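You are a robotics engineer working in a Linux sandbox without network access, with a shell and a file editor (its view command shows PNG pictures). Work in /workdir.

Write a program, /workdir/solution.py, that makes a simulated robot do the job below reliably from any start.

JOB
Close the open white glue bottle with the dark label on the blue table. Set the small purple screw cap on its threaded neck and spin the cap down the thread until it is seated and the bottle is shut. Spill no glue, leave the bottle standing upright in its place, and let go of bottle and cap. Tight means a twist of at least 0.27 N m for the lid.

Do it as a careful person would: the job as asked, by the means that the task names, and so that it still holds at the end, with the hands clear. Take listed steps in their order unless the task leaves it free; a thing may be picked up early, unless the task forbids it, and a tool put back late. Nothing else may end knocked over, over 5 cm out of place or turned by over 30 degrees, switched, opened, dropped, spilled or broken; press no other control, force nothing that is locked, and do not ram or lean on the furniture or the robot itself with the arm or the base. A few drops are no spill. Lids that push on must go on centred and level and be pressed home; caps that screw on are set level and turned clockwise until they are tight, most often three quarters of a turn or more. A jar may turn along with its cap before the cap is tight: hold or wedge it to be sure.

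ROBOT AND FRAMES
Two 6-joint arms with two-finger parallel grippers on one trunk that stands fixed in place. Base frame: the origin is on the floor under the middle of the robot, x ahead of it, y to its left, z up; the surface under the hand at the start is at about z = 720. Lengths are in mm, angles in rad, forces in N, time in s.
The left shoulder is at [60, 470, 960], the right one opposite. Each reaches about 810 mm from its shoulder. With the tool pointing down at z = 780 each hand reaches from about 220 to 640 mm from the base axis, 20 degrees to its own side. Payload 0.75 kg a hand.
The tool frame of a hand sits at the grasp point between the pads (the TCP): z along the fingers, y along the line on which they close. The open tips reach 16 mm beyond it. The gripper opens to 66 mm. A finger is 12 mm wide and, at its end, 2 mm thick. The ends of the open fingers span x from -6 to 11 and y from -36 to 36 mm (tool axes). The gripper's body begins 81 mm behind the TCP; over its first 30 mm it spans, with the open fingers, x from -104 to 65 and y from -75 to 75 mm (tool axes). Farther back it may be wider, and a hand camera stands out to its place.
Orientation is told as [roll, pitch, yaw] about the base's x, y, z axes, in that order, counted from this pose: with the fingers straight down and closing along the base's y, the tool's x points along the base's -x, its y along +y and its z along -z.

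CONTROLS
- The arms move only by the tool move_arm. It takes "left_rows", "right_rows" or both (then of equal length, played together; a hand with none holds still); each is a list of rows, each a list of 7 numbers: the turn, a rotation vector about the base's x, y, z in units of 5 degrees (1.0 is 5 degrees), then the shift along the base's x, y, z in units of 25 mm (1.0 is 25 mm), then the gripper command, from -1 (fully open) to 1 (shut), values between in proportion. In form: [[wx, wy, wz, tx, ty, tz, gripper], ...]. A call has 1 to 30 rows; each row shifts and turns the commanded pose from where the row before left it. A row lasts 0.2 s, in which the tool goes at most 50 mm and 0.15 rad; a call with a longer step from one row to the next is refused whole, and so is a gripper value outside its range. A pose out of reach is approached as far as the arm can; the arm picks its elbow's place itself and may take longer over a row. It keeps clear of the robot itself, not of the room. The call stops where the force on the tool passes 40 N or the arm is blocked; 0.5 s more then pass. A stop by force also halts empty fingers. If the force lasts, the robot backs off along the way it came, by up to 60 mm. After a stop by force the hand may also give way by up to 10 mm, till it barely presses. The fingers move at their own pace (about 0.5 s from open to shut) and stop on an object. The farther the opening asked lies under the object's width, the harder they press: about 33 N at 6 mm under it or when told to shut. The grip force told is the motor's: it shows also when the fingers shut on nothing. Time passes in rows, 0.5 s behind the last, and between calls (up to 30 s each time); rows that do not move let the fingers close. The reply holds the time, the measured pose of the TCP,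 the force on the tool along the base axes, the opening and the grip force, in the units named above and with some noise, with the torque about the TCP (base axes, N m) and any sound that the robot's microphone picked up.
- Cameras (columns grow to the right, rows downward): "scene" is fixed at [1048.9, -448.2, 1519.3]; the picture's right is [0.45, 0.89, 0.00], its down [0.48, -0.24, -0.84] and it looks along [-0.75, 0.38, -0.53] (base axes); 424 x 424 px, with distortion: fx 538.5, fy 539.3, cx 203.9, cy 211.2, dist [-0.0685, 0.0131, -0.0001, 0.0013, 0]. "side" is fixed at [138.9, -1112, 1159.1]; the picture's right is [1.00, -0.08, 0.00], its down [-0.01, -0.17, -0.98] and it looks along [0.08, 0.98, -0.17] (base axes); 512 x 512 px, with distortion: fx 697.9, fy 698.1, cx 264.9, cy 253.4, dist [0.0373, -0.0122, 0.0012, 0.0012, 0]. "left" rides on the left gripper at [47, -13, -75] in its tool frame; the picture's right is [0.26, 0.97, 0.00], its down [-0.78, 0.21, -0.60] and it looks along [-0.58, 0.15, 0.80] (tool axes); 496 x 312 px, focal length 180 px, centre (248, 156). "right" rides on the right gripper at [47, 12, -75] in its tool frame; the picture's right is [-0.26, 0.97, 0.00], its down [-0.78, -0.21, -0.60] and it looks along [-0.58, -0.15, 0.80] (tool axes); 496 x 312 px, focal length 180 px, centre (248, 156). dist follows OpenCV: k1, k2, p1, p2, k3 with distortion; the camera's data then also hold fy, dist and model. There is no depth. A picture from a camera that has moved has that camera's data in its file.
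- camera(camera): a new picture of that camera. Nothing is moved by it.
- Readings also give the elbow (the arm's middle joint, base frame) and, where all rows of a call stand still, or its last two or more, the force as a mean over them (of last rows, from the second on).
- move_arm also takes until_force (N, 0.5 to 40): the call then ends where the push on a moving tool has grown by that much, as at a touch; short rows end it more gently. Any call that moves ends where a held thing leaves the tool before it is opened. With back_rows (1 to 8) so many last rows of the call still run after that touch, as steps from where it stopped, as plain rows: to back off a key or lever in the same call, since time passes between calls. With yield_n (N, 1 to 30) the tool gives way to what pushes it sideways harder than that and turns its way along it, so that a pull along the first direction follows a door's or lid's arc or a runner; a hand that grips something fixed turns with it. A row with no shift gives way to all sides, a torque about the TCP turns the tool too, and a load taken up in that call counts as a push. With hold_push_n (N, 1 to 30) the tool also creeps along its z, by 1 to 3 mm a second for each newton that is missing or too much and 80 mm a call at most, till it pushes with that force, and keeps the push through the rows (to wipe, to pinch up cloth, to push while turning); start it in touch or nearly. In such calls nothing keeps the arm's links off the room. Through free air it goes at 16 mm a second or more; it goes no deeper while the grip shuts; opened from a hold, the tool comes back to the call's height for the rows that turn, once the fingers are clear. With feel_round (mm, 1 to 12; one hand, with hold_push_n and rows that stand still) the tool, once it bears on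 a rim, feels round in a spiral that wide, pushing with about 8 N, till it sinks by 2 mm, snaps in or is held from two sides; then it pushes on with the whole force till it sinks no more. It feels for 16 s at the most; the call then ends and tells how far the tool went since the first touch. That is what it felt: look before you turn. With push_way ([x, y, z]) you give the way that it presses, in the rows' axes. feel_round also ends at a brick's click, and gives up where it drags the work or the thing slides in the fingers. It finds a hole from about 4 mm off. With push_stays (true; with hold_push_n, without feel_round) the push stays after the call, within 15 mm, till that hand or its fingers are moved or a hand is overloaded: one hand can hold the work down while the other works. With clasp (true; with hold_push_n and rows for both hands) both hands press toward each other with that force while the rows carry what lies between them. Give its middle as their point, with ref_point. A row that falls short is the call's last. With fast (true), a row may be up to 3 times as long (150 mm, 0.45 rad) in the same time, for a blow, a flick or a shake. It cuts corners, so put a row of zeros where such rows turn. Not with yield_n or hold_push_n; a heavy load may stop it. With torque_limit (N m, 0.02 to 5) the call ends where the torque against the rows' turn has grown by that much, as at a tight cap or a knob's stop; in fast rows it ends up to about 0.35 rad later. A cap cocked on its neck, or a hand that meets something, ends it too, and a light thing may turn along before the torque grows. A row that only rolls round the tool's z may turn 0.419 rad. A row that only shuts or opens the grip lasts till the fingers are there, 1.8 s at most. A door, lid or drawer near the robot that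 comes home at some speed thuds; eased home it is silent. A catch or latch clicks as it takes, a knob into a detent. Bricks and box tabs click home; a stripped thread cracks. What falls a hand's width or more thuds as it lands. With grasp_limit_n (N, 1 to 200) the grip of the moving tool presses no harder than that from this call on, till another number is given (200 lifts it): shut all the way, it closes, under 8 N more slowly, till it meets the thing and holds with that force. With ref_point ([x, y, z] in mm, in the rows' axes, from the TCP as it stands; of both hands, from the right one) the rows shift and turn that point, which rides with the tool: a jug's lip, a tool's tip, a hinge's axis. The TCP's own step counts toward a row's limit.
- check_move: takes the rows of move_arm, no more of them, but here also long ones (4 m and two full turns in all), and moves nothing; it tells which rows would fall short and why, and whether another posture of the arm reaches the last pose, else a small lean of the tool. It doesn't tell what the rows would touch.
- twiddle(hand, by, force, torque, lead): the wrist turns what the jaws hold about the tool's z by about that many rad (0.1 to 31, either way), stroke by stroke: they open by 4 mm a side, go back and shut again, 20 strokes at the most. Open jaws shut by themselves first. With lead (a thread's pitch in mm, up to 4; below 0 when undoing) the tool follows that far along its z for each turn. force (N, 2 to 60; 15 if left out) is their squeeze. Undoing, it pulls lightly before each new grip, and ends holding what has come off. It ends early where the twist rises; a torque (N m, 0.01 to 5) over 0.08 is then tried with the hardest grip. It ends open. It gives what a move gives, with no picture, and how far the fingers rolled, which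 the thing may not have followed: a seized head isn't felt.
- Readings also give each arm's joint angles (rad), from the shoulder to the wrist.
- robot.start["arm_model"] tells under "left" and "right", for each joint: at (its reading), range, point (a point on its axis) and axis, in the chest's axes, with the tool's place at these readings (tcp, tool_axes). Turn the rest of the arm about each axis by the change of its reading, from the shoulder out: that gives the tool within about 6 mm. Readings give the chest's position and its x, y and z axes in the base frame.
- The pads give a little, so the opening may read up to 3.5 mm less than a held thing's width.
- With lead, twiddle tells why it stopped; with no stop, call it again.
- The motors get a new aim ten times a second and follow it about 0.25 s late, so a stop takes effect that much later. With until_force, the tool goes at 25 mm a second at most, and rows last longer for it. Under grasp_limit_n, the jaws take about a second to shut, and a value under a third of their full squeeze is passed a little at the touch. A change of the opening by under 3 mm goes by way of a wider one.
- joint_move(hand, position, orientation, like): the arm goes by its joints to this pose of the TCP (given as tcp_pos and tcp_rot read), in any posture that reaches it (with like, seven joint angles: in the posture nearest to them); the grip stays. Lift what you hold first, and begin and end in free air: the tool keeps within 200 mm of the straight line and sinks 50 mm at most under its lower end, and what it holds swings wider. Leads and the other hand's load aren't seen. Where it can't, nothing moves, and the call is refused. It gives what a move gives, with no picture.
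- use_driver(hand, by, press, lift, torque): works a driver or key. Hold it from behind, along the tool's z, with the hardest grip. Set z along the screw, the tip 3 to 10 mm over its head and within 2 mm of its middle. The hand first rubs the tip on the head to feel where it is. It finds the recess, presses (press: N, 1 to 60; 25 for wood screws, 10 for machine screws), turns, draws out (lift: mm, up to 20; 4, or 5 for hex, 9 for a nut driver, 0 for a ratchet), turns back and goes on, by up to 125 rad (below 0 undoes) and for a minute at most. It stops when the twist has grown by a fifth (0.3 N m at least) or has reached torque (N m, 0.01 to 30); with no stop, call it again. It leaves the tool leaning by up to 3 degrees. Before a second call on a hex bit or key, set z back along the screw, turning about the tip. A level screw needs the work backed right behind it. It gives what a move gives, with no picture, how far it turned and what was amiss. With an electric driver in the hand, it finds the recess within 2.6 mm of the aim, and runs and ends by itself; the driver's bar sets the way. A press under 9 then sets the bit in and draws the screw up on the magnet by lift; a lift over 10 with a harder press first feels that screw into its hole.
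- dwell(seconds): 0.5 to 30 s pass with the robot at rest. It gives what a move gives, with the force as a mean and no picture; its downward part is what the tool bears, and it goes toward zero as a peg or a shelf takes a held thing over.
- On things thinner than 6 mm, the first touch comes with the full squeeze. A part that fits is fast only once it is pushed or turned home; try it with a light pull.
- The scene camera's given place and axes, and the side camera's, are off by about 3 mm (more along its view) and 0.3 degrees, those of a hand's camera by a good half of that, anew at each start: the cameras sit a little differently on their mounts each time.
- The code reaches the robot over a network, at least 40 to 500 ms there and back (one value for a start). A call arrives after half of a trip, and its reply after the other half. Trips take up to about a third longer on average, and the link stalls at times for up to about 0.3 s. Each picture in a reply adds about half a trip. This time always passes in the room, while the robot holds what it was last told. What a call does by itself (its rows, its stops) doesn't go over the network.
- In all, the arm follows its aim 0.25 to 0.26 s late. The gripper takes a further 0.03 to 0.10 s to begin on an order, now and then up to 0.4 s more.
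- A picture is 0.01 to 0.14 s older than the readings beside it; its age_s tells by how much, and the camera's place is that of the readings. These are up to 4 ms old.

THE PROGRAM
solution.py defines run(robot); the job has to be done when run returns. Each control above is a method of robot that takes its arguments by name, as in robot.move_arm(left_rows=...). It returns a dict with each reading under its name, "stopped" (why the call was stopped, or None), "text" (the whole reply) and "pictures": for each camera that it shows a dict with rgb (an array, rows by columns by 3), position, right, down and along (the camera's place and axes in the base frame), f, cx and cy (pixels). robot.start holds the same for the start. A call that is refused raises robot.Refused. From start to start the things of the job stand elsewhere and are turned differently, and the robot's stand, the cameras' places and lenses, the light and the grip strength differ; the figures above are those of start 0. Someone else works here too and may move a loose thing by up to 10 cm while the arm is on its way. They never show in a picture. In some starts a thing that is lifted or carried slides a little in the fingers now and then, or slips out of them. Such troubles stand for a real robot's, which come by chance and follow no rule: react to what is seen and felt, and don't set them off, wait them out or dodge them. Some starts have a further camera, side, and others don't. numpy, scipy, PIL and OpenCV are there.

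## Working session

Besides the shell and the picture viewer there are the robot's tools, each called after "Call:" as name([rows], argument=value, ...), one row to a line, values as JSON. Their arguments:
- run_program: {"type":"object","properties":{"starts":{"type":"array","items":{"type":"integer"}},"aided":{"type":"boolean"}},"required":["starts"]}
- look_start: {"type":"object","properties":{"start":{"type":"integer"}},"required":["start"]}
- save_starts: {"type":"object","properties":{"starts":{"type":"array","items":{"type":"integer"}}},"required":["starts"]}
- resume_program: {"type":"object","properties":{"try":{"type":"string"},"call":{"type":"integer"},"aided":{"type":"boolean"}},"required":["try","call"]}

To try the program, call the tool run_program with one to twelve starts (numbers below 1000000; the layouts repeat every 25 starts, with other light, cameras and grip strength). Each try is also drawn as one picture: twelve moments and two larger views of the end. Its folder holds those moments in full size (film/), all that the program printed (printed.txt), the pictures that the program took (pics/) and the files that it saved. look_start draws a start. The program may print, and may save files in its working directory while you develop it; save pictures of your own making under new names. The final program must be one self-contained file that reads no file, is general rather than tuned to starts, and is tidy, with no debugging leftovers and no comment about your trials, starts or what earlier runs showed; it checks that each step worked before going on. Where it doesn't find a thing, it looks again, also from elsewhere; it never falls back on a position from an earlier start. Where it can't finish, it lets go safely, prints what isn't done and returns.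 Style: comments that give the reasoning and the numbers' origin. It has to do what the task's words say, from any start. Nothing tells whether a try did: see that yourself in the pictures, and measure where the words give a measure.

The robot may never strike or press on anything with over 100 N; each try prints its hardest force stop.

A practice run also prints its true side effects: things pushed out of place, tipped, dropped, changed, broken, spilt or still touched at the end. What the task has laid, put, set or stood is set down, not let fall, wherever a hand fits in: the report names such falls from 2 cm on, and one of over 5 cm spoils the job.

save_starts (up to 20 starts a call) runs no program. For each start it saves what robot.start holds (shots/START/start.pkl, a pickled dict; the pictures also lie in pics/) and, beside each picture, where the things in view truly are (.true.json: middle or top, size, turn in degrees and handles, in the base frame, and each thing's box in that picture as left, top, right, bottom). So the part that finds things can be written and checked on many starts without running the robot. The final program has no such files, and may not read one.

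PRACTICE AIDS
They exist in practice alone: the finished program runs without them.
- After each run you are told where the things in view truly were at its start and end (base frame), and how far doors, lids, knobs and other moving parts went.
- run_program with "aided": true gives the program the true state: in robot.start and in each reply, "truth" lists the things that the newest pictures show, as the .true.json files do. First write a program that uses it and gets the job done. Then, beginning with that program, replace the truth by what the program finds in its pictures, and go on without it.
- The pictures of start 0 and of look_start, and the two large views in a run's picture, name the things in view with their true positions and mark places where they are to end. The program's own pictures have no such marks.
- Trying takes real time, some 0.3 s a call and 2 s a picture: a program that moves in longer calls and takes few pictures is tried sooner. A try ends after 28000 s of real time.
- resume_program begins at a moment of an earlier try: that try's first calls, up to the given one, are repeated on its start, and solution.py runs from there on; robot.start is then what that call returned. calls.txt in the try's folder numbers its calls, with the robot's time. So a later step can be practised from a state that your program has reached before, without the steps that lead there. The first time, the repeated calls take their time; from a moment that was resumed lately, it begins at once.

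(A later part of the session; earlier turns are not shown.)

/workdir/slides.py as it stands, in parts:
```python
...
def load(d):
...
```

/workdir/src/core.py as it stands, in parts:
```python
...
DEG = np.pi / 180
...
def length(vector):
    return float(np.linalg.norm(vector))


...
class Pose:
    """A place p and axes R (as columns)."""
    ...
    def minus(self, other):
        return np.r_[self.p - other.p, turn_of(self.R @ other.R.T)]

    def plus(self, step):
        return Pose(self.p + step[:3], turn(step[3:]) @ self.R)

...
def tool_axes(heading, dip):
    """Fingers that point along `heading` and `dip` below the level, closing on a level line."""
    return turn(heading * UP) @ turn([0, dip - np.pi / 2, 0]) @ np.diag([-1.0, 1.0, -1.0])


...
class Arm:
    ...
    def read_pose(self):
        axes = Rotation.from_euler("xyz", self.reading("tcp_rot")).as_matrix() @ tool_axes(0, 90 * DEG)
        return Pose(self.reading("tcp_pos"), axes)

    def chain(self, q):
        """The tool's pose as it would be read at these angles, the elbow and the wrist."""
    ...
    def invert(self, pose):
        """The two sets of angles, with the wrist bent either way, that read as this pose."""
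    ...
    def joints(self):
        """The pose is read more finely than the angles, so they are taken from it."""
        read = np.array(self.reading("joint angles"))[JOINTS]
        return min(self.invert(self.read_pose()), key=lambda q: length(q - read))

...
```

Call:
run_program(starts=[13,14], aided=true)

```text
start 13: the program ran to its end; ended at 257 s after 271 calls; force stops 0; side effects: none; picture: runs/016_start13/film.png
truly, at the start (base frame, mm): glue bottle middle [318.0, 165.0, 806.0], turned 148.0 degrees; lid middle [410.0, -70.0, 735.0], turned 180.0 degrees; cleaner spray trigger middle [520.0, -340.0, 900.0], turned to -0.0 degrees (shut 0.0, open 20.0); cleaner spray middle [520.0, -370.0, 832.0], turned -90.0 degrees; ankle boot middle [638.0, 310.0, 772.0], turned -179.0 degrees; ankle boot middle [648.0, 414.0, 772.0], turned 180.0 degrees
truly, at the end (base frame, mm): glue bottle middle [318.0, 163.0, 806.0], turned 150.0 degrees; lid middle [318.0, 163.0, 882.0], turned 0.0 degrees; cleaner spray trigger middle [520.0, -340.0, 900.0], turned to -0.0 degrees (shut 0.0, open 20.0); cleaner spray middle [520.0, -370.0, 832.0], turned -90.0 degrees
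truly, parts that move: cleaner spray trigger turns from 0 (shut) to 20 (open) degrees: -0 at the start, -0 to -0 on the way, -0 at the end

start 14: the program ran to its end; ended at 222 s after 220 calls; force stops 0; side effects: none; picture: runs/016_start14/film.png
truly, at the start (base frame, mm): glue bottle middle [458.0, 179.0, 806.0], turned 39.0 degrees; lid middle [410.0, -70.0, 735.0], turned 180.0 degrees; cleaner spray trigger middle [520.0, -340.0, 900.0], turned to -0.0 degrees (shut 0.0, open 20.0); cleaner spray middle [520.0, -370.0, 832.0], turned -90.0 degrees; ankle boot middle [638.0, 310.0, 772.0], turned -179.0 degrees
truly, at the end (base frame, mm): glue bottle middle [458.0, 178.0, 806.0], turned 38.0 degrees; lid middle [458.0, 178.0, 882.0], turned 83.0 degrees; cleaner spray trigger middle [520.0, -340.0, 900.0], turned to -0.0 degrees (shut 0.0, open 20.0); cleaner spray middle [520.0, -370.0, 832.0], turned -90.0 degrees
truly, parts that move: cleaner spray trigger turns from 0 (shut) to 20 (open) degrees: -0 at the start, -0 to -0 on the way, -0 at the end
```

```bash
cd /workdir; cut -c1-210 runs/016_start13/out.txt | grep -av twist
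```

```text
#22 25s calibrated 12 [492.7 118.  277.2 405.9 154.4 354.1 299.6 494.2 393.9 297.7 466.3 396.1] [ 0.5 -0.3  0.  -1.8 -1.5  0.9 -1.4  0.7 -0.2  2.1 -2.  -1.1] [-2.3 -0.3  0.2  6.9 -0.3  2.6  1.4 -1.8 -0.4  1.4 -
#22 27s read 9.53 8.17
#22 28s read 0.38 0.43
#22 28s read 0.00 1.11
#22 29s read 0.00 0.88
#22 29s read 0.00 0.54
#22 29s read 0.00 1.62
#22 30s read 0.00 1.26
#22 30s read 0.73 1.30
#22 31s read 0.00 0.00
#22 31s read 0.00 1.98
#22 31s read 0.00 1.92
#22 32s read 0.31 1.38
#22 32s read 0.00 0.88
#22 33s read 0.00 1.46
#22 33s read 0.38 0.73
#22 33s read 0.00 0.64
#22 33s found bottle [321.2 168.4 806.5] y149 t0.0 ERR [3.2 3.4 0.5] y1 tt0 cap [412.6 -66.  735.3] y-10 t0.0 ERR [2.6 4.  0.3] tt0
#22 34s by top left bottle [321.2 168.4 806.5] y111 t0.0 ERR [3.2 3.4 0.5] y-37 tt0
#29 46s see 1.91 bottle [321.4 168.9 807. ] y147 t0.0 ERR [3.4 3.9 1. ] y-1 tt0
#30 step 50.52 | [322.  168.6 936.5] z [ 0.2 -0.3] F 3 -2 7 Tz -0.02 w 66.0 0.1 <410 -70 735 y180 t0> <318 165 806 y148 t0>
#34 49s see 1.93 bottle [321.7 168.9 807.1] y147 t0.0 ERR [3.7 3.9 1.1] y-1 tt0
#35 step 27.81 | [322.  168.2 913.8] z [ 0.  -0.1] F 2 -3 6 Tz -0.01 w 66.0 0.1 <410 -70 735 y180 t0> <318 165 806 y148 t0>
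#39 52s see 1.91 bottle [321.6 168.9 807.1] y147 t0.0 ERR [3.6 3.9 1.1] y-1 tt0
#40 step 0.85 | [322.1 168.3 886.2] z [ 0.1 -0. ] F 2 -2 6 Tz -0.02 w 66.0 0.0 <410 -70 735 y180 t0> <318 165 806 y148 t0>
#44 54s see 1.87 bottle [321.6 168.9 806.9] y147 t0.0 ERR [3.6 3.9 0.9] y-1 tt0
#45 step 0.98 | [321.  168.2 885.8] z [0.1 0. ] F 6 -5 -6 Tz 0.0 w 66.0 0.0 <410 -70 735 y180 t0> <318 165 806 y148 t0>
#51 61s see 1.74 bottle [320.7 168.  807.1] y147 t0.0 ERR [3.7 4.  0.1] y-1 tt0
#51 gripped | [320.3 168.4 887.3] z [ 0.3 -0.3] F 10 -11 -0 Tz -0.01 w 23.7 29.0 <410 -70 735 y180 t0> <317 164 807 y148 t0>
#55 lifted | [321.2 166.  902.3] z [ 0.9 -0.6] F 4 -3 16 Tz -0.03 w 23.7 29.6 <410 -70 735 y180 t0> <317 162 807 y148 t1>
#60 leg 1.99 13.65 bottle [323.7 167.1 807.7] y112 t0.1 ERR [3.7 4.1 0.7] y-1 tt0 | [323.6 167.2 902. ] z [ 0.2 -0.9] F -3 3 10 Tz 0.09 w 23.7 29.3 <410 -70 735 y180 t0> <320 163 807 y113 t0>
#62 set down bottle [323.6 167.  806.5] y112 t0.0 ERR [ 4.6  5.  -0.5] y-1 tt0 | [323.2 166.  902. ] z [ 0.4 -1.3] F 2 -3 20 Tz -0.04 w 23.7 29.5 <410 -70 735 y180 t0> <319 162 807 y113 t0>
#65 let go | [322.9 165.3 902. ] z [ 0.2 -1.4] F -2 2 -0 Tz 0.0 w 47.6 0.0 <410 -70 735 y180 t0> <319 162 806 y113 t0>
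#69 78s see 2.03 bottle [322.2 166.3 807.3] y113 t0.0 ERR [3.2 4.3 1.3] y-0 tt0
#70 79s hold [ 33.6  43.8 140.2 -31.3 -83.7  -3. ]
#76 84s see 1.75 bottle [321.  165.9 806.7] y113 t0.0 ERR [2.  3.9 0.7] y0 tt0
#77 step 101.95 | [323.9 160.  910.8] z [ 22.4 -52. ] F 5 -2 7 Tz 0.0 w 65.5 0.1 <410 -70 735 y180 t0> <319 162 806 y113 t0>
#81 87s see 1.83 bottle [321.2 165.9 806.9] y113 t0.0 ERR [2.2 3.9 0.9] y0 tt0
#82 step 61.85 | [325.1 157.8 870.7] z [ 22.1 -52.3] F -7 4 8 Tz 0.09 w 65.5 0.0 <410 -70 735 y180 t0> <319 162 806 y113 t0>
#86 90s see 1.75 bottle [321.1 165.9 806.8] y113 t0.0 ERR [2.1 3.9 0.8] y-0 tt0
#87 step 1.66 | [324.2 158.3 807.3] z [ 22.2 -52.2] F -4 3 12 Tz -0.12 w 65.5 0.0 <410 -70 735 y180 t0> <319 162 806 y113 t0>
#91 93s see 1.59 bottle [320.7 165.8 806.6] y115 t0.0 ERR [1.7 3.8 0.6] y2 tt0
#92 step 1.94 | [324.7 159.4 807.3] z [ 23.6 -51.5] F 7 -4 -11 Tz -0.12 w 65.5 0.0 <410 -70 735 y180 t0> <319 162 806 y113 t0>
#101 100s see 1.37 bottle [322.  165.9 807. ] y114 t0.0 ERR [2.  3.9 0. ] y1 tt0
#101 gripped | [327.1 158.1 809.8] z [ 24.  -51.5] F -3 3 -3 Tz -0.06 w 38.6 28.5 <410 -70 735 y180 t0> <320 162 807 y113 t0>
#101 100s work spot bottle [280.  -20.  806.5] y83 t0.0 ERR [ -40.  -182.    -0.5] y-30 tt0
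#102 lifted | [327.6 157.8 820.1] z [ 23.9 -51.5] F 3 -4 -21 Tz 0.1 w 38.6 28.8 <410 -70 735 y180 t0> <320 162 817 y113 t0>
#107 leg 1.20 1.68 bottle [299.4  71.7 817.2] y99 t0.9 ERR [2.4 3.7 0.2] y1 tt1 | [302.9  63.9 819.5] z [  9.4 -55.9] F -6 8 7 Tz 0.05 w 38.6 29.0 <410 -70 735 y180 t0> <297 68 817 y98 t1>
#112 leg 1.02 2.07 bottle [277.  -21.9 815.7] y81 t1.7 ERR [2.  3.1 0.7] y-1 tt1 | [278.7 -28.7 817.7] z [ -6.  -56.4] F -7 11 7 Tz 0.02 w 38.6 29.5 <410 -70 735 y180 t0> <275 -25 815 y82 t1>
#114 set down bottle [280.  -20.  806.5] y83 t0.0 ERR [ 3.   6.  -0.5] y0 tt1 | [280.3 -30.1 808.9] z [ -5.7 -56.5] F -6 8 8 Tz 0.02 w 38.6 29.0 <410 -70 735 y180 t0> <277 -26 807 y83 t1>
#117 let go | [281.4 -30.7 809.4] z [ -5.6 -56.5] F -5 5 5 Tz 0.05 w 62.6 0.1 <410 -70 735 y180 t0> <276 -26 806 y83 t0>
#121 118s see 1.34 bottle [278.4 -22.4 806.8] y83 t0.0 ERR [2.4 3.6 0.8] y-0 tt0
#126 121s see 1.34 bottle [278.4 -22.4 806.8] y83 t0.0 ERR [2.4 3.6 0.8] y-0 tt0
#127 step 0.92 | [276.8 -30.  808.2] z [ -7.6 -56.2] F -8 8 7 Tz 0.09 w 65.5 0.1 <410 -70 735 y180 t0> <276 -26 806 y83 t0>
#133 126s see 1.00 bottle [277.  -22.7 806.7] y82 t0.0 ERR [ 2.   3.3 -0.3] y-0 tt1
#133 gripped | [278.5 -31.  809.1] z [ -7.5 -56.2] F -4 7 3 Tz -0.03 w 38.6 28.6 <410 -70 735 y180 t0> <275 -26 807 y82 t1>
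#136 129s read 1.00 0.88
#136 129s see cap [412.6 -65.6 735. ] y-4 t0.0 ERR [ 2.6  4.4 -0. ] tt0
#138 132s read 1.00 0.68
#138 132s see cap [412.6 -66.7 735. ] y2 t0.0 ERR [ 2.6  3.3 -0. ] tt0
#140 135s read 0.86 0.63
#140 135s see cap [412.  -67.4 735. ] y-18 t0.0 ERR [ 2.   2.6 -0. ] tt0
#145 cap gripped [ 1.9 -0.1 11.6] cap [412.9 -66.  734.9] y-19 t0.0 ERR [ 2.9  3.  -1.1] tt0 | [414.  -64.7 746.6] z [0.3 0.7] F -2 -3 -0 Tz 0.02 w 28.1 29.5 <410 -69 736 y180 t0> <275 -27 807 y82 t1>
#148 148s in hand [-0.8 -0.1  1.2 -0.  -0.  -0. ] cap [281.8 -15.2 939.2] y-4 t0.3 ERR [ 1.8  5.8 -2.8] tt1
#148 148s body [0.8] bottle [276.6 -22.  806.5] y83 t0.6 ERR [ 1.6  5.  -0.5] y1 tt1
#148 148s mouth [0.7] bottle [276.4 -21.9 806.5] y83 t0.6 ERR [ 1.4  5.1 -0.5] y1 tt1
#151 above [-0.5  1.4 18.9] | [275.2 -19.8 924.7] z [0.1 1.1] F 2 4 6 Tz -0.08 w 28.1 29.3 <273 -26 914 y-165 t1> <275 -27 807 y82 t1>
#152 enter [ 1.3  2.4 12.9] | [276.9 -18.8 918.7] z [0.4 1.6] F 6 13 16 Tz -0.09 w 28.1 29.0 <274 -25 908 y-165 t1> <276 -27 807 y82 t0>
   #153 STOPPED move_arm stopped in row 5 (right hand): it sank and bears again, or is held from two sides; the commanded pose is now the measured one
   #153 move_arm {'the right tool went since the first touch': [7.1, -1.8, -23.1], 'stopped in row 5 (right hand)': 'it sank and bears again, or is held from two sides; the commanded pose is now the measured on
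#153 felt 162.73 | [283.9 -20.6 895.6] z [0.4 2.6] F 2 4 4 Tz 0.04 w 28.1 29.3 <281 -27 885 y-165 t1> <280 -25 807 y83 t1>
#154 on 167.92 | [284.6 -19.5 900.8] z [0.4 1.6] F -6 -15 -4 Tz 0.06 w 28.1 29.5 <282 -26 890 y-166 t1> <280 -25 807 y83 t1>
#162 wound cap [283.3 -21.3 884.5] y-2 t0.0 ERR [ 1.3  4.7 -0.5] tt1 | [285.6 -19.5 932.7] z [0.1 0. ] F -1 -2 3 Tz -0.05 w 52.2 0.0 <282 -26 885 y-166 t1> <280 -25 807 y83 t1>
#164 wound cap [283.6 -21.2 884.5] y6 t0.0 ERR [ 1.6  4.8 -0.5] tt1 | [282.7 -19.5 902. ] z [-0.1  0.5] F 2 5 6 Tz -0.05 w 52.2 0.0 <282 -26 885 y-166 t1> <280 -25 807 y83 t1>
#166 at cap [-0.5 -1.1  1.3] | [284.1 -20.1 887.2] z [-0.   0.2] F 0 -1 3 Tz 0.05 w 52.2 0.0 <282 -26 885 y-166 t1> <280 -25 807 y83 t1>
#170 turn 0.42 | [284.6 -19.6 886.3] z [0.4 0.4] F -0 -2 9 Tz 0.04 w 28.1 22.8 <282 -25 884 y171 t1> <281 -24 807 y83 t1>
#171 turn 0.84 | [284.6 -19.7 886. ] z [0.2 0.4] F 2 6 13 Tz -0.05 w 28.1 22.7 <282 -25 884 y147 t1> <281 -24 807 y83 t1>
#172 turn 1.26 | [284.5 -20.  885.6] z [0.2 0.4] F 5 8 13 Tz 0.01 w 28.1 23.0 <282 -25 884 y123 t1> <281 -24 807 y83 t1>
#173 turn 1.68 | [284.2 -20.  885.2] z [0.2 0.4] F 0 -1 10 Tz 0.06 w 28.1 23.0 <282 -25 884 y99 t1> <281 -24 807 y83 t1>
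#174 turn 2.10 | [283.9 -20.  885.1] z [0.2 0.3] F 2 4 12 Tz 0.0 w 28.1 22.6 <282 -25 883 y75 t1> <281 -24 807 y83 t1>
#175 turn 2.52 | [283.8 -20.  884.9] z [0.1 0.3] F 3 8 12 Tz -0.05 w 28.1 23.2 <282 -24 883 y51 t1> <281 -24 807 y83 t1>
#176 turn 2.94 | [283.7 -20.1 884.6] z [0.2 0.3] F -2 -5 6 Tz 0.12 w 28.1 23.0 <282 -25 883 y27 t1> <281 -24 807 y83 t1>
#177 turn 3.36 | [283.7 -20.  884.1] z [0.2 0.3] F 2 4 12 Tz 0.02 w 28.1 23.1 <282 -25 883 y3 t1> <281 -24 807 y83 t1>
#178 turn 3.78 | [283.6 -19.8 883.8] z [0.1 0.3] F -4 -9 7 Tz 0.05 w 28.1 23.3 <282 -25 882 y-21 t1> <281 -24 807 y83 t1>
#179 turn 3.92 | [283.6 -19.9 883.7] z [0.  0.2] F -6 -14 5 Tz 0.12 w 28.1 23.3 <282 -25 882 y-29 t1> <281 -24 807 y83 t1>
#180 turn 4.06 | [283.6 -19.8 883.7] z [0.  0.2] F 1 2 12 Tz 0.01 w 28.1 23.4 <282 -25 882 y-38 t1> <281 -24 807 y83 t1>
#181 turn 4.20 | [283.6 -19.8 883.6] z [0.1 0.2] F -3 -8 7 Tz 0.05 w 28.1 22.2 <282 -25 882 y-46 t1> <281 -24 807 y83 t1>
#182 turn 4.34 | [283.5 -19.8 883.6] z [-0.1  0.3] F -5 -14 4 Tz 0.23 w 28.1 23.1 <282 -25 882 y-53 t1> <281 -24 807 y83 t1>
#183 turn 4.48 | [283.2 -19.7 883.4] z [0.1 0.1] F -1 -4 8 Tz 0.28 w 28.1 22.2 <281 -25 882 y-60 t1> <280 -24 807 y83 t1>
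#186 turn 4.62 | [283.1 -19.1 883.2] z [0.1 0.3] F 4 7 12 Tz 0.42 w 28.1 22.8 <281 -24 882 y-67 t1> <281 -24 807 y82 t1>
#196 231s see 0.71 bottle [282.5 -19.6 807.1] y81 t0.0 ERR [1.5 4.4 0.1] y-1 tt1
#198 lifted | [287.2 -29.4 821.6] z [ -6.4 -56.3] F 8 -10 -17 Tz -0.07 w 38.4 28.3 <285 -25 895 y-66 t1> <284 -24 820 y83 t1>
#203 leg 1.05 1.37 bottle [309.   74.7 818.4] y99 t1.5 ERR [2.  3.7 0.4] y-0 tt1 | [312.4  65.5 820.2] z [  9.3 -55.9] F 6 -8 -16 Tz 0.09 w 38.4 28.5 <308 71 893 y-51 t1> <307 71 818 y99 t1>
#208 leg 1.29 1.82 bottle [330.1 169.4 818.2] y115 t1.4 ERR [3.1 3.4 0.2] y0 tt1 | [335.7 160.7 820.5] z [ 24.5 -51. ] F 7 -3 -14 Tz -0.06 w 38.4 27.9 <329 165 893 y-34 t1> <327 166 818 y115 t1>
#210 set down bottle [322.2 166.3 806.5] y113 t0.0 ERR [-2.8  2.3 -0.5] y-1 tt1 | [333.3 158.9 809.2] z [ 23.9 -51.4] F -6 4 13 Tz 0.12 w 38.4 28.7 <326 164 882 y-35 t1> <325 164 807 y114 t1>
#213 let go | [334.5 158.9 808.6] z [ 24.1 -51.3] F -5 1 6 Tz 0.08 w 62.3 0.0 <324 163 882 y-35 t0> <324 163 806 y114 t0>
#217 254s see 1.31 bottle [326.5 167.  806.5] y114 t0.0 ERR [2.5 4.  0.5] y-0 tt0
#218 257s by top left bottle [321.2 168.4 806.5] y149 t0.0 ERR [-2.8  5.4  0.5] y35 tt0
#224 261s see 1.66 bottle [327.5 167.4 807. ] y113 t0.0 ERR [3.5 4.4 1. ] y-1 tt0
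#225 step 48.33 | [325.4 167.7 934.3] z [-0.1  0.1] F 2 -4 7 Tz -0.06 w 66.0 0.0 <324 163 882 y-35 t0> <324 163 806 y114 t0>
#229 264s see 1.66 bottle [327.7 167.4 807.1] y113 t0.0 ERR [3.7 4.4 1.1] y-1 tt0
#230 step 25.92 | [327.2 168.8 911.9] z [-0.2 -0.1] F 2 -3 7 Tz 0.0 w 66.0 0.1 <324 163 882 y-35 t0> <324 163 806 y114 t0>
#234 267s see 1.62 bottle [327.8 167.4 807.2] y113 t0.0 ERR [3.8 4.4 1.2] y-1 tt0
#235 step 1.71 | [327.5 167.4 884.3] z [-0.1 -0.2] F 4 -3 6 Tz -0.03 w 66.0 0.1 <324 163 882 y-35 t0> <324 163 806 y114 t0>
#239 269s see 1.65 bottle [327.8 167.4 807.1] y114 t0.0 ERR [3.8 4.4 1.1] y-0 tt0
#240 step 0.66 | [327.2 167.6 886.2] z [0.2 0. ] F 2 -1 -8 Tz -0.01 w 66.0 0.1 <324 163 882 y-35 t0> <324 163 806 y114 t0>
#246 275s see 1.55 bottle [327.4 166.3 807.4] y113 t0.0 ERR [3.4 4.3 0.4] y-1 tt0
#246 gripped | [327.1 166.7 888.9] z [ 0.4 -0.2] F 1 -2 -0 Tz 0.01 w 28.1 27.9 <324 162 882 y-35 t0> <324 162 807 y114 t0>
#247 lifted | [325.9 168.  900.5] z [ 0.3 -0.2] F -1 1 -13 Tz 0.03 w 28.1 27.2 <323 164 893 y-35 t0> <323 164 818 y114 t0>
#252 leg 1.41 0.55 bottle [321.4 167.5 819.5] y149 t0.7 ERR [2.4 4.5 0.5] y-1 tt1 | [320.3 167.6 901.4] z [ 0.9 -0. ] F 12 -13 -4 Tz 0.03 w 28.1 28.0 <318 164 894 y0 t1> <319 163 819 y150 t1>
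#254 set down bottle [321.2 168.4 806.5] y149 t0.0 ERR [ 3.2  4.4 -0.5] y-1 tt0 | [321.  167.8 888.8] z [ 0.4 -0.1] F 2 -4 11 Tz 0.0 w 28.1 27.9 <318 164 882 y0 t0> <318 164 807 y150 t0>
#257 let go | [320.8 167.6 888.8] z [ 0.3 -0.2] F -1 0 -1 Tz 0.0 w 52.2 0.0 <318 163 882 y0 t0> <318 163 806 y150 t0>
#261 290s see 1.46 bottle [321.2 167.4 806.8] y149 t0.0 ERR [3.2 4.4 0.8] y-1 tt0
#267 295s sought bottle [320.7 167.1 806.5] y150 t0.0 ERR [2.7 4.1 0.5] y-0 tt0
#271 297s sought [0. 0. 1.] cap [321.2 167.2 883.1] y27 t0.0 ERR [3.2 4.2 1.1] tt0
The bottle is shut and stands in its place.
```

```bash
cd /workdir; cat seg.py; python3 seg.py runs/016_start13 right 134 156
```

```text
import sys,pickle,glob
import numpy as np
np.set_printoptions(precision=1,suppress=True,linewidth=200)
L=pickle.load(open(glob.glob(f'runs/{sys.argv[1]}/log.pkl')[0],'rb')); a=sys.argv[2]
for i in range(int(sys.argv[3]),int(sys.argv[4])+1):
    n,k,r=L[i]
    if 't' not in r or n=='camera': continue
    print('#%d %s %d t=%.1f'%(i,n[:5],len(k.get(a+'_rows',[])),r['t']),np.array(r[a+'_tcp_pos']),'F',np.round(r[a+'_contact_force']),'w',r[a+'_gripper_width'],r[a+'_finger_force'],{x:y for x,y in k.items() if x in('grasp_limit_n','hold_push_n')} or '',*['<%d %d %d y%d t%d>'%(*t['centre'],t['yaw'],t['tilt']) for t in r.get('truth',[]) if t['name'] in('lid','glue bottle')])Traceback (most recent call last):
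  File "/workdir/seg.py", line 4, in <module>
    L=pickle.load(open(glob.glob(f'runs/{sys.argv[1]}/log.pkl')[0],'rb')); a=sys.argv[2]
                       ~~~~~~~~~~~~~~~~~~~~~~~~~~~~~~~~~~~~~~~~^^^
IndexError: list index out of range
```

```bash
cd /workdir; cut -c1-190 runs/016_start14/out.txt | grep -a -E "step|gripped|above|enter| on |at cap|refused|set down|leg|lifted|STOP"
```

```text
#30 step 109.48 | [467.2 181.8 918.4] z [44.4 35.3] F -8 12 4 Tz 0.39 w 66.1 0.1 <410 -70 735 y180 t0> <458 179 806 y39 t0>
#35 step 62.33 | [466.5 181.6 871.2] z [44.6 35. ] F -6 8 5 Tz 0.37 w 66.1 0.1 <410 -70 735 y180 t0> <458 179 806 y39 t0>
#40 step 1.40 | [465.5 182.8 808.2] z [44.6 35. ] F -7 11 7 Tz 0.3 w 66.1 0.1 <410 -70 735 y180 t0> <458 179 806 y39 t0>
#45 step 1.54 | [465.7 182.2 807.6] z [44.6 35.1] F -8 13 8 Tz 0.31 w 66.1 0.0 <410 -70 735 y180 t0> <458 179 806 y39 t0>
#52 gripped | [467.4 182.  809.5] z [44.5 35.1] F 3 -10 -4 Tz 0.36 w 38.8 26.7 <410 -70 735 y180 t0> <459 177 807 y38 t0>
#53 lifted | [467.6 182.  821.5] z [44.6 35. ] F 9 -14 -15 Tz -0.19 w 38.8 27.1 <410 -70 735 y180 t0> <459 177 819 y38 t0>
#58 leg 1.09 2.40 bottle [423.5  97.7 816.1] y-12 t0.2 ERR [ 2.5 -1.3  1.1] y-3 tt0 | [431.4  98.1 818.2] z [56.1 -8.1] F 3 -11 -16 Tz 0.24 w 38.8 26.8 <410 -70 735 y180 t0> <421 99 815 y-9 
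#63 leg 1.48 1.64 bottle [371.   32.3 817.2] y-55 t0.6 ERR [ 3.  -1.7  0.2] y0 tt0 | [375.8  27.  819.5] z [ 32.8 -46.2] F 3 -7 -15 Tz 0.07 w 38.8 27.5 <410 -70 735 y180 t0> <368 34 817 y-55
#68 leg 1.22 4.82 bottle [294.2 -10.2 812.7] y-102 t2.4 ERR [ 2.2 -2.2 -0.3] y0 tt2 | [293.6 -18.3 815.8] z [-11.4 -55.5] F -8 8 6 Tz 0.23 w 38.5 26.1 <410 -70 735 y180 t0> <292 -8 813 y-102
#73 leg 1.30 5.00 bottle [279.5 -19.5 816.6] y-109 t2.4 ERR [ 2.5 -1.5  0.6] y2 tt2 | [277.4 -27.7 819.4] z [-20.2 -52.9] F -8 10 7 Tz 0.36 w 38.5 26.3 <410 -70 735 y180 t0> <277 -18 816 y-1
#75 set down bottle [280.  -20.  806.5] y-112 t0.0 ERR [ 1.   0.  -0.5] y-1 tt2 | [279.  -29.5 810.6] z [-20.1 -53. ] F -6 6 8 Tz -0.07 w 38.5 26.4 <410 -70 735 y180 t0> <279 -20 807 y-111 t
#89 step 1.99 | [277.4 -32.4 806.9] z [-18.5 -53.6] F 8 -9 -12 Tz -0.12 w 66.1 0.0 <410 -70 735 y180 t0> <277 -23 806 y-111 t0>
#96 gripped | [276.6 -32.3 810. ] z [-18.2 -53.7] F 8 -8 -6 Tz -0.09 w 38.5 27.4 <410 -70 735 y180 t0> <276 -23 807 y-111 t0>
#107 cap gripped [ 0.4 -0.3  6.5] cap [416.  -74.4 735.2] y-5 t0.0 ERR [ 5.  -3.4  0.2] tt0 | [416.  -73.9 741.7] z [-0.   0.1] F -6 -3 4 Tz -0.07 w 28.0 27.7 <411 -71 735 y180 t0> <276 -23 
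#113 above [-0.2 -0.2 18. ] | [277.5 -26.  917.6] z [0.  0.2] F 2 4 6 Tz 0.01 w 28.0 27.2 <274 -23 913 y-165 t0> <276 -23 809 y-111 t1>
#114 enter [ 0.2 -0.3  6.6] | [277.9 -26.1 906.2] z [-0.   0.2] F 0 5 7 Tz -0.02 w 28.0 27.3 <274 -23 902 y-165 t0> <276 -23 809 y-111 t1>
#115 on 164.68 | [279.  -26.2 891.3] z [0.1 0.3] F 2 4 8 Tz -0.01 w 28.0 26.9 <275 -23 887 y-165 t0> <275 -23 809 y-111 t0>
#127 at cap [-0.8  0.3  0.1] | [278.1 -27.  888.4] z [0.1 0.1] F 2 3 5 Tz 0.05 w 52.1 0.1 <275 -23 888 y-165 t1> <275 -23 810 y-111 t1>
#159 lifted | [273.5 -32.  823.3] z [-18.8 -53.5] F 8 -10 -16 Tz -0.1 w 38.5 27.0 <274 -22 895 y-67 t0> <274 -23 820 y-112 t0>
#164 leg 1.32 2.13 bottle [351.3  22.3 817.2] y-64 t0.6 ERR [ 2.3 -1.7  0.2] y1 tt0 | [355.6  15.3 820.6] z [ 26.1 -50.2] F 7 -8 -16 Tz -0.1 w 38.5 27.0 <349 23 892 y-20 t0> <349 24 817 y-65
#169 leg 0.86 3.53 bottle [410.6  81.6 814.5] y-15 t1.3 ERR [ 2.6 -1.4  0.5] y2 tt1 | [420.5  79.8 819.6] z [ 54.6 -15.2] F -3 9 6 Tz -0.25 w 38.1 26.5 <406 83 889 y28 t1> <408 83 814 y-17 t
#174 leg 1.31 6.76 bottle [448.2 159.6 812.5] y30 t6.3 ERR [ 2.2 -1.4  0.5] y-1 tt6 | [458.4 166.1 821. ] z [48.4 29.4] F -6 11 4 Tz -0.39 w 38.1 26.3 <439 156 887 y75 t6> <446 161 812 y31 t
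#176 set down bottle [456.5 164.4 806.5] y30 t0.0 ERR [ 1.5  0.4 -0.5] y-1 tt0 | [467.9 170.6 813.7] z [47.2 28.7] F -4 9 7 Tz 0.26 w 38.1 26.4 <455 165 882 y75 t0> <455 164 807 y31 t0>
#189 step 1.26 | [464.1 164.  809.7] z [48.8 28.8] F -6 13 8 Tz -0.18 w 66.1 0.0 <455 163 882 y75 t0> <455 163 806 y31 t0>
#195 gripped | [464.  163.6 809.7] z [48.9 28.8] F 3 -4 0 Tz 0.25 w 38.8 26.8 <456 160 882 y73 t0> <456 160 807 y29 t0>
#196 lifted | [463.3 164.3 820.6] z [48.9 28.8] F 8 -13 -15 Tz -0.09 w 38.8 27.6 <456 161 892 y73 t0> <455 161 817 y29 t0>
#201 leg 1.30 0.90 bottle [458.7 178.  816.1] y37 t0.5 ERR [ 1.7 -1.   0.1] y-1 tt1 | [463.6 183.8 818.8] z [43.6 36.2] F -8 13 6 Tz -0.38 w 38.8 27.7 <457 180 891 y82 t1> <457 179 816 y38 t
#203 set down bottle [459.9 177.3 806.5] y38 t0.0 ERR [ 1.9 -0.7 -0.5] y0 tt0 | [464.8 182.9 810. ] z [43.5 36.4] F -6 12 8 Tz -0.07 w 38.8 27.4 <458 179 882 y83 t0> <458 178 807 y38 t0>
```

```bash
cd /workdir; python3 seg.py 016_start13 right 134 156 | cut -c1-110; python3 seg.py 016_start14 left 75 128 | cut -c1-80 | awk 'NR<16 || NR%3==0'
```

```text
#134 joint 0 t=111.8 [411.6 -70.3 956.6] F [-16. -22.  -7.] w 66.0 0.1  <275 -26 807 y82 t1> <410 -70 735 y180
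#135 move_ 2 t=113.0 [411.3 -69.8 956.7] F [-12. -14.  -4.] w 52.0 0.0 {'grasp_limit_n': 200} <275 -27 807 y82
#137 move_ 10 t=115.7 [411.2 -63.8 791.6] F [4. 4. 5.] w 52.0 0.1  <275 -27 807 y82 t1> <410 -70 735 y180 t0>
#139 move_ 7 t=117.8 [410.5 -64.3 742. ] F [2. 4. 4.] w 52.0 0.0  <275 -27 807 y82 t1> <410 -70 735 y180 t0>
#141 move_ 2 t=119.2 [409.5 -68.3 737.7] F [-3. -3.  4.] w 52.0 0.0  <275 -27 807 y82 t1> <410 -70 735 y180 t0
#142 move_ 2 t=120.1 [410.7 -64.2 742.1] F [-1. -2. -9.] w 52.0 0.0  <275 -27 807 y82 t1> <410 -70 735 y180 t0
#143 move_ 2 t=122.7 [411.7 -63.1 745.1] F [-2. -2. -0.] w 28.5 8.1 {'grasp_limit_n': 7} <275 -27 807 y82 t1> 
#144 move_ 2 t=123.7 [411.9 -62.8 745.6] F [-2. -3. -0.] w 28.1 29.5 {'grasp_limit_n': 200} <275 -27 807 y82 t
#146 move_ 17 t=127.8 [414.2 -65.5 968.9] F [-1.  1. -6.] w 28.1 28.9  <275 -27 807 y82 t1> <411 -71 958 y179 
#147 move_ 9 t=130.2 [283.9 -14.  951.8] F [10. 22.  3.] w 28.1 29.6  <275 -27 807 y82 t1> <280 -21 942 y-165 
#149 move_ 4 t=131.7 [277.9 -20.2 931.4] F [ 9. 21.  2.] w 28.1 29.1  <275 -27 807 y82 t1> <273 -27 921 y-165 
#150 move_ 2 t=132.7 [276.9 -19.5 928. ] F [2. 4. 6.] w 28.1 28.9  <275 -27 807 y82 t1> <272 -26 918 y-165 t1>
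#151 move_ 2 t=133.7 [277.  -19.3 924.3] F [2. 4. 6.] w 28.1 29.3  <275 -27 807 y82 t1> <273 -26 914 y-165 t1>
#152 move_ 5 t=135.2 [278.5 -18.2 918.3] F [ 6. 13. 16.] w 28.1 29.0  <276 -27 807 y82 t0> <274 -25 908 y-165 
#153 move_ 5 t=152.4 [284.9 -19.9 894.9] F [2. 4. 4.] w 28.1 29.3 {'hold_push_n': 4} <280 -25 807 y83 t1> <281
#154 move_ 3 t=153.5 [285.9 -18.8 900.3] F [ -6. -15.  -4.] w 28.1 29.5  <280 -25 807 y83 t1> <282 -26 890 y-1
#155 move_ 2 t=154.5 [286.4 -18.4 901.9] F [ -7. -14.  -4.] w 28.1 29.4  <280 -25 807 y83 t1> <282 -25 892 y-1
#156 move_ 2 t=155.7 [285.5 -17.8 902.1] F [-2. -2. -0.] w 34.0 0.0 {'grasp_limit_n': 200} <280 -25 807 y83 t1
#75 move_ 3 t=80.5 [268.3 -29.7 807.1] F [-6.  6.  8.] w 38.5 26.4  <279 -20 807
#76 move_ 2 t=81.4 [268.5 -29.7 807.1] F [-5.  4.  7.] w 38.5 26.7  <279 -20 807
#77 move_ 2 t=82.6 [269.  -29.9 806.9] F [-1.  1.  2.] w 44.4 0.0 {'grasp_limit_
#78 move_ 2 t=83.8 [268.9 -29.9 806.9] F [-8.  7.  6.] w 62.3 0.1 {'grasp_limit_
#83 joint 0 t=85.3 [269.2 -30.  806.9] F [-7.  7.  6.] w 62.3 0.0  <277 -23 806 
#84 move_ 2 t=86.3 [270.2 -30.4 807.5] F [-2.  2.  6.] w 66.1 0.0 {'grasp_limit_
#89 move_ 2 t=87.6 [266.6 -32.7 803.6] F [  8.  -9. -12.] w 66.1 0.0  <277 -23 8
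#90 move_ 2 t=88.6 [266.3 -33.  804.6] F [  9.  -9. -12.] w 66.1 0.0  <277 -23 8
#91 move_ 2 t=91.3 [266.  -32.8 806.7] F [ 8. -8. -7.] w 38.8 8.1 {'grasp_limit_
#92 move_ 2 t=92.8 [265.7 -32.7 806.7] F [ 8. -8. -6.] w 38.5 27.4 {'grasp_limit
#97 joint 0 t=95.0 [265.2 -32.4 806.8] F [ 5. -4. -4.] w 38.5 27.0  <276 -23 807
#98 move_ 0 t=96.1 [265.1 -32.4 806.9] F [ 4. -4. -4.] w 38.5 27.3 {'grasp_limit
#100 move_ 0 t=98.8 [265.  -32.4 807.2] F [ 4. -4. -3.] w 38.5 27.5  <276 -23 80
#102 move_ 0 t=100.8 [265.1 -32.6 807.3] F [ 2. -4. -2.] w 38.5 27.4  <276 -23 8
#104 move_ 0 t=101.9 [265.1 -32.6 807.4] F [ 3. -3. -2.] w 38.5 27.8  <276 -23 8
#108 move_ 0 t=109.5 [265.2 -32.8 808.4] F [ 2. -3. -1.] w 38.5 27.5  <276 -23 8
#112 move_ 0 t=114.7 [265.1 -32.9 808.9] F [ 2. -3. -7.] w 38.5 26.9  <276 -23 8
#115 move_ 0 t=119.0 [264.8 -32.5 808.7] F [ 2. -1. -7.] w 38.5 27.0  <275 -23 8
#118 move_ 0 t=122.3 [264.7 -32.5 808.7] F [ 1. -1. -6.] w 38.5 27.1 {'grasp_lim
#121 move_ 0 t=128.0 [264.8 -32.7 809.4] F [ 1. -1. -5.] w 38.5 27.4 {'grasp_lim
#126 move_ 0 t=132.3 [264.8 -32.9 809.8] F [ 1. -1. -6.] w 38.5 27.0  <275 -23 8
```

```bash
cd /workdir; cat > jt.py <<'E'
from slides import *
np.set_printoptions(precision=1,suppress=True,linewidth=220)
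def track(d,side):
    L,link,arms=load(d); arm=arms[side]; link.last=L[0][2]; cmd=arm.read_pose(); out=[]
    for i,(n,k,r) in enumerate(L):
        if 't' not in r or n=='camera': continue
        link.last=r; rows=k.get(side+'_rows',[]); path=[]
        q=arm.joints()
        if n=='joint_move' and k['hand']==side: cmd=Pose(k['position'],Rotation.from_euler('xyz',k['orientation']).as_matrix()@tool_axes(0,90*DEG))
        for row in rows:
            cmd=cmd.plus(np.r_[np.array(row[3:6])*25,np.array(row[:3])*5*DEG]); path.append(cmd)
        if rows and (r['stopped'] or 'hold_push_n' in k): cmd=arm.read_pose()
        aim=min(arm.invert(cmd),key=lambda a:length(a-q))
        P=arm.chain(q)[0]; J=np.array([arm.chain(q+e)[0].minus(P)/1e-5 for e in 1e-5*np.eye(6)]); J[:,:3]/=1000
        tau=-J@np.r_[r[side+'_contact_force'],r[side+'_torque']]
        out.append(dict(i=i,n=n,k=k,t=r['t'],q=q,aim=aim,tau=tau,P=P,rows=len(rows),own=bool(rows) or k.get('hand')==side,w=r[side+'_gripper_width'],r=r))
    return out,arm
if __name__=='__main__':
    out,arm=track('runs/'+sys.argv[1],sys.argv[2]); out=[o for o in out if int(sys.argv[3])<=o['i']<=int(sys.argv[4])]
    f=lambda v,fm='%6.1f':''.join(fm%x for x in v)
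    for p,o in zip(out[:1]+out,out):
        print('#%3d %s%2d %5.1f'%(o['i'],o['n'][0],o['rows'],o['t']),'dq',f((o['q']-p['q'])[[0,1,2,4]]*1000,'%7.1f'),' lead',f((o['aim']-o['q'])[[0,1,2,4]]*1000),' tau',f(o['tau'][[0,1,2,4]],'%6.2f'),'z %.1f'%o['P'].p[2],o['k'].get('grasp_limit_n',''))
E
python3 jt.py 016_start13 right 134 166; python3 jt.py 016_start14 left 75 128 | awk 'NR<14 || NR%3==0'
```

```text
#134 j 0 111.8 dq     0.0    0.0    0.0    0.0  lead    3.9  -5.4 -16.9   5.6  tau   1.03 -3.48 -7.02 -4.98 z 956.6 
#135 m 2 113.0 dq     2.4    1.2   -2.2    1.4  lead    1.5  -6.6 -14.8   4.3  tau   0.14 -1.90 -4.44 -3.26 z 956.7 200
#137 m10 115.7 dq     4.6  157.4  273.0 -446.4  lead    0.5  -9.0   4.9  -9.0  tau   0.18  3.43  2.80  0.67 z 791.6 
#139 m 7 117.8 dq    -3.8   83.7   16.3 -105.1  lead   -3.7  -5.4  -0.2  -2.3  tau  -0.35  2.67  2.27  0.59 z 742.0 
#141 m 2 119.2 dq    -0.6    4.2    8.6   -0.5  lead   -3.0 -10.4  -2.4  -1.4  tau  -0.29  1.00 -0.65 -1.04 z 737.7 
#142 m 2 120.1 dq    -0.4   -4.7   -8.0   -1.1  lead   -2.1 -49.5 -10.2   0.5  tau   0.27 -4.96 -2.81 -0.20 z 742.1 
#143 m 2 122.7 dq     0.0   -4.2   -2.8    2.1  lead   -2.1 -45.3  -7.4  -1.5  tau  -0.33 -0.30 -0.64 -0.19 z 745.1 7
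#144 m 2 123.7 dq    -0.0   -1.1    0.4   -1.2  lead   -2.1 -44.1  -7.7  -0.3  tau   0.12 -0.81 -1.27 -0.58 z 745.6 200
#146 m17 127.8 dq    -1.4 -247.2 -307.6  545.4  lead   -0.7 -44.4  -6.8   0.7  tau  -0.67 -2.66 -1.37  0.28 z 968.9 
#147 m 9 130.2 dq   266.5 -128.9  281.4 -147.6  lead    3.2 -40.2  -7.0   3.1  tau  -0.22  1.23  6.10  4.47 z 951.8 
#149 m 4 131.7 dq     5.3  -18.6  100.2  -80.2  lead    2.1 -40.9  -4.7   0.7  tau  -0.47  1.20  6.06  4.22 z 931.4 
#150 m 2 132.7 dq     0.4    2.5    7.0  -10.8  lead    1.2  -4.4  -2.0  -3.0  tau  -0.16  2.90  2.71  0.60 z 928.0 
#151 m 2 133.7 dq    -0.1    2.6    8.2  -12.3  lead    0.4  -3.2  -1.8  -2.2  tau  -0.11  3.01  2.66  0.47 z 924.3 
#152 m 5 135.2 dq    -1.4    3.4   14.9  -28.6  lead    1.0   3.8   5.2  -4.7  tau   0.03  8.04  8.02  2.31 z 918.3 
#153 m 5 152.4 dq   -17.7   16.4   52.2  -84.4  lead    0.0   0.0   0.0   0.0  tau  -0.24  2.09  2.21  0.66 z 894.9 
#154 m 3 153.5 dq     2.9   10.8  -37.2   43.1  lead    3.6   8.2 -16.2  10.7  tau   0.60 -2.50 -5.37 -2.96 z 900.3 
#155 m 2 154.5 dq     0.2    0.4   -6.0    5.5  lead    2.2  -4.1  -4.6  -3.5  tau   0.02 -2.77 -5.33 -2.83 z 901.9 
#156 m 2 155.7 dq     2.1    0.4   -1.5    1.3  lead    0.1  -4.5  -3.1  -4.8  tau  -0.27 -0.79 -1.37 -0.98 z 902.1 200
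#157 m 2 156.8 dq     0.1   -0.8    0.7   -2.1  lead   -0.1  -3.8  -3.8  -2.7  tau   0.41 -1.18 -1.64 -1.05 z 902.3 200
#158 m 6 158.6 dq    -0.4  -51.1 -154.3  185.1  lead    0.3 -32.1   4.3  -1.4  tau  -0.68 -3.71 -2.54 -0.10 z 973.6 
#159 j 0 161.4 dq    -0.3   34.3   -7.0   39.5  lead    0.2  -8.1  -7.4  -1.4  tau   0.56 -1.38 -4.52 -3.11 z 958.5 
#160 m 2 162.3 dq    -0.1    0.5   -0.9    0.4  lead    0.3  -8.7  -6.5  -1.8  tau   1.02 -0.45 -2.35 -1.82 z 958.5 200
#161 m 4 163.7 dq    -0.6   10.2   69.8  -98.2  lead    1.1  -7.5   1.5  -4.8  tau  -0.13  1.39  0.21 -0.59 z 932.5 
#163 m 5 165.4 dq     2.7   16.1   77.1  -99.3  lead    1.6  -4.7   1.4  -2.8  tau   0.08  2.98  2.90  0.72 z 901.6 
#165 m 3 166.7 dq    -2.6    9.0   13.1  -21.2  lead   -2.2  -4.5  -0.6   0.0  tau  -0.92  2.90  2.65  0.60 z 893.5 
#166 m 3 167.8 dq     0.8    9.3    6.6  -12.9  lead    2.7  -7.9   0.8  -0.5  tau   0.40  1.58  0.66 -0.14 z 886.8 
# 75 m 3  80.5 dq     0.0    0.0    0.0    0.0  lead   -3.8  -1.8 -13.2  -7.4  tau  -1.85  2.82 -0.56  1.92 z 807.1 
# 76 m 2  81.4 dq    -1.0    2.4   -3.0   -3.8  lead   -2.8  -5.9 -10.2  -2.2  tau  -1.68  2.10 -0.63  1.35 z 807.1 
# 77 m 2  82.6 dq     0.4   -0.8    1.4    3.5  lead   -3.2  -5.2 -11.6  -5.7  tau  -0.79  1.13  0.22  0.98 z 806.9 200
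# 78 m 2  83.8 dq    -0.8    0.5   -4.0   -0.3  lead   -2.4  -5.7  -7.6  -5.4  tau  -2.62  1.68 -1.49  2.19 z 806.9 200
# 83 j 0  85.3 dq     0.0   -0.0    0.4    0.7  lead   -2.4  -5.7  -8.0  -6.0  tau  -2.04  1.82 -1.19  2.07 z 806.9 
# 84 m 2  86.3 dq    -0.4    0.6   -0.5   -1.4  lead   -2.0  -6.3  -7.4  -4.7  tau  -0.68  2.31  0.39  0.84 z 807.5 200
# 89 m 2  87.6 dq    16.0    0.3   21.3   16.4  lead    4.2 -44.9   2.5  -1.1  tau   2.25 -4.36  0.59 -2.95 z 803.6 
# 90 m 2  88.6 dq     1.4   -1.5    2.7   -1.9  lead    3.1 -45.3   0.5  -7.2  tau   2.62 -4.25  0.60 -3.38 z 804.6 
# 91 m 2  91.3 dq     0.3   -6.4    4.7    0.5  lead    2.8 -39.0  -4.2  -7.7  tau   2.12 -1.64  1.79 -1.87 z 806.7 7
# 92 m 2  92.8 dq     0.6   -0.8    2.1    0.4  lead    2.2 -38.2  -6.3  -8.1  tau   2.04 -1.49  1.81 -1.73 z 806.7 200
# 97 j 0  95.0 dq    -0.0   -0.8    1.1   -0.8  lead    2.2 -37.4  -7.4  -7.3  tau   1.60 -1.23  0.92 -1.12 z 806.8 
# 98 m 0  96.1 dq     0.6   -0.9    2.0    0.7  lead    1.6 -36.5  -9.4  -7.9  tau   1.01 -1.02  0.74 -0.87 z 806.9 200
#100 m 0  98.8 dq    -0.3   -0.4   -0.9   -0.6  lead    1.9 -36.1  -8.5  -7.4  tau   0.93 -0.66  0.98 -0.80 z 807.2 
#104 m 0 101.9 dq     0.2   -0.5    0.9    0.4  lead    1.5 -35.7  -8.5  -7.9  tau   1.00 -0.46  0.76 -0.58 z 807.4 
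#108 m 0 109.5 dq    -0.2   -1.2   -0.2    0.1  lead    1.6 -33.8  -8.0  -7.9  tau   0.45 -0.11  0.71 -0.37 z 808.4 
#112 m 0 114.7 dq     0.0   -0.3    0.1    0.1  lead    1.5 -32.8  -7.8  -7.6  tau   0.44 -3.11 -0.74 -1.38 z 808.9 
#115 m 0 119.0 dq    -0.2   -0.5    1.0    1.7  lead    1.2 -30.3 -11.3 -11.3  tau   0.73 -3.41 -1.11 -1.03 z 808.7 
#118 m 0 122.3 dq    -0.1    0.2   -1.0   -0.3  lead    1.3 -30.3 -10.3 -11.2  tau   0.34 -2.67 -0.98 -1.18 z 808.7 200
#121 m 0 128.0 dq    -0.0   -0.2    0.1   -0.1  lead    1.4 -30.0  -9.7  -9.3  tau   0.28 -2.51 -0.92 -1.09 z 809.4 200
#126 m 0 132.3 dq     0.1   -1.0    0.5    0.9  lead    1.1 -29.3  -9.5  -9.5  tau   0.45 -2.70 -0.90 -1.20 z 809.8 
```

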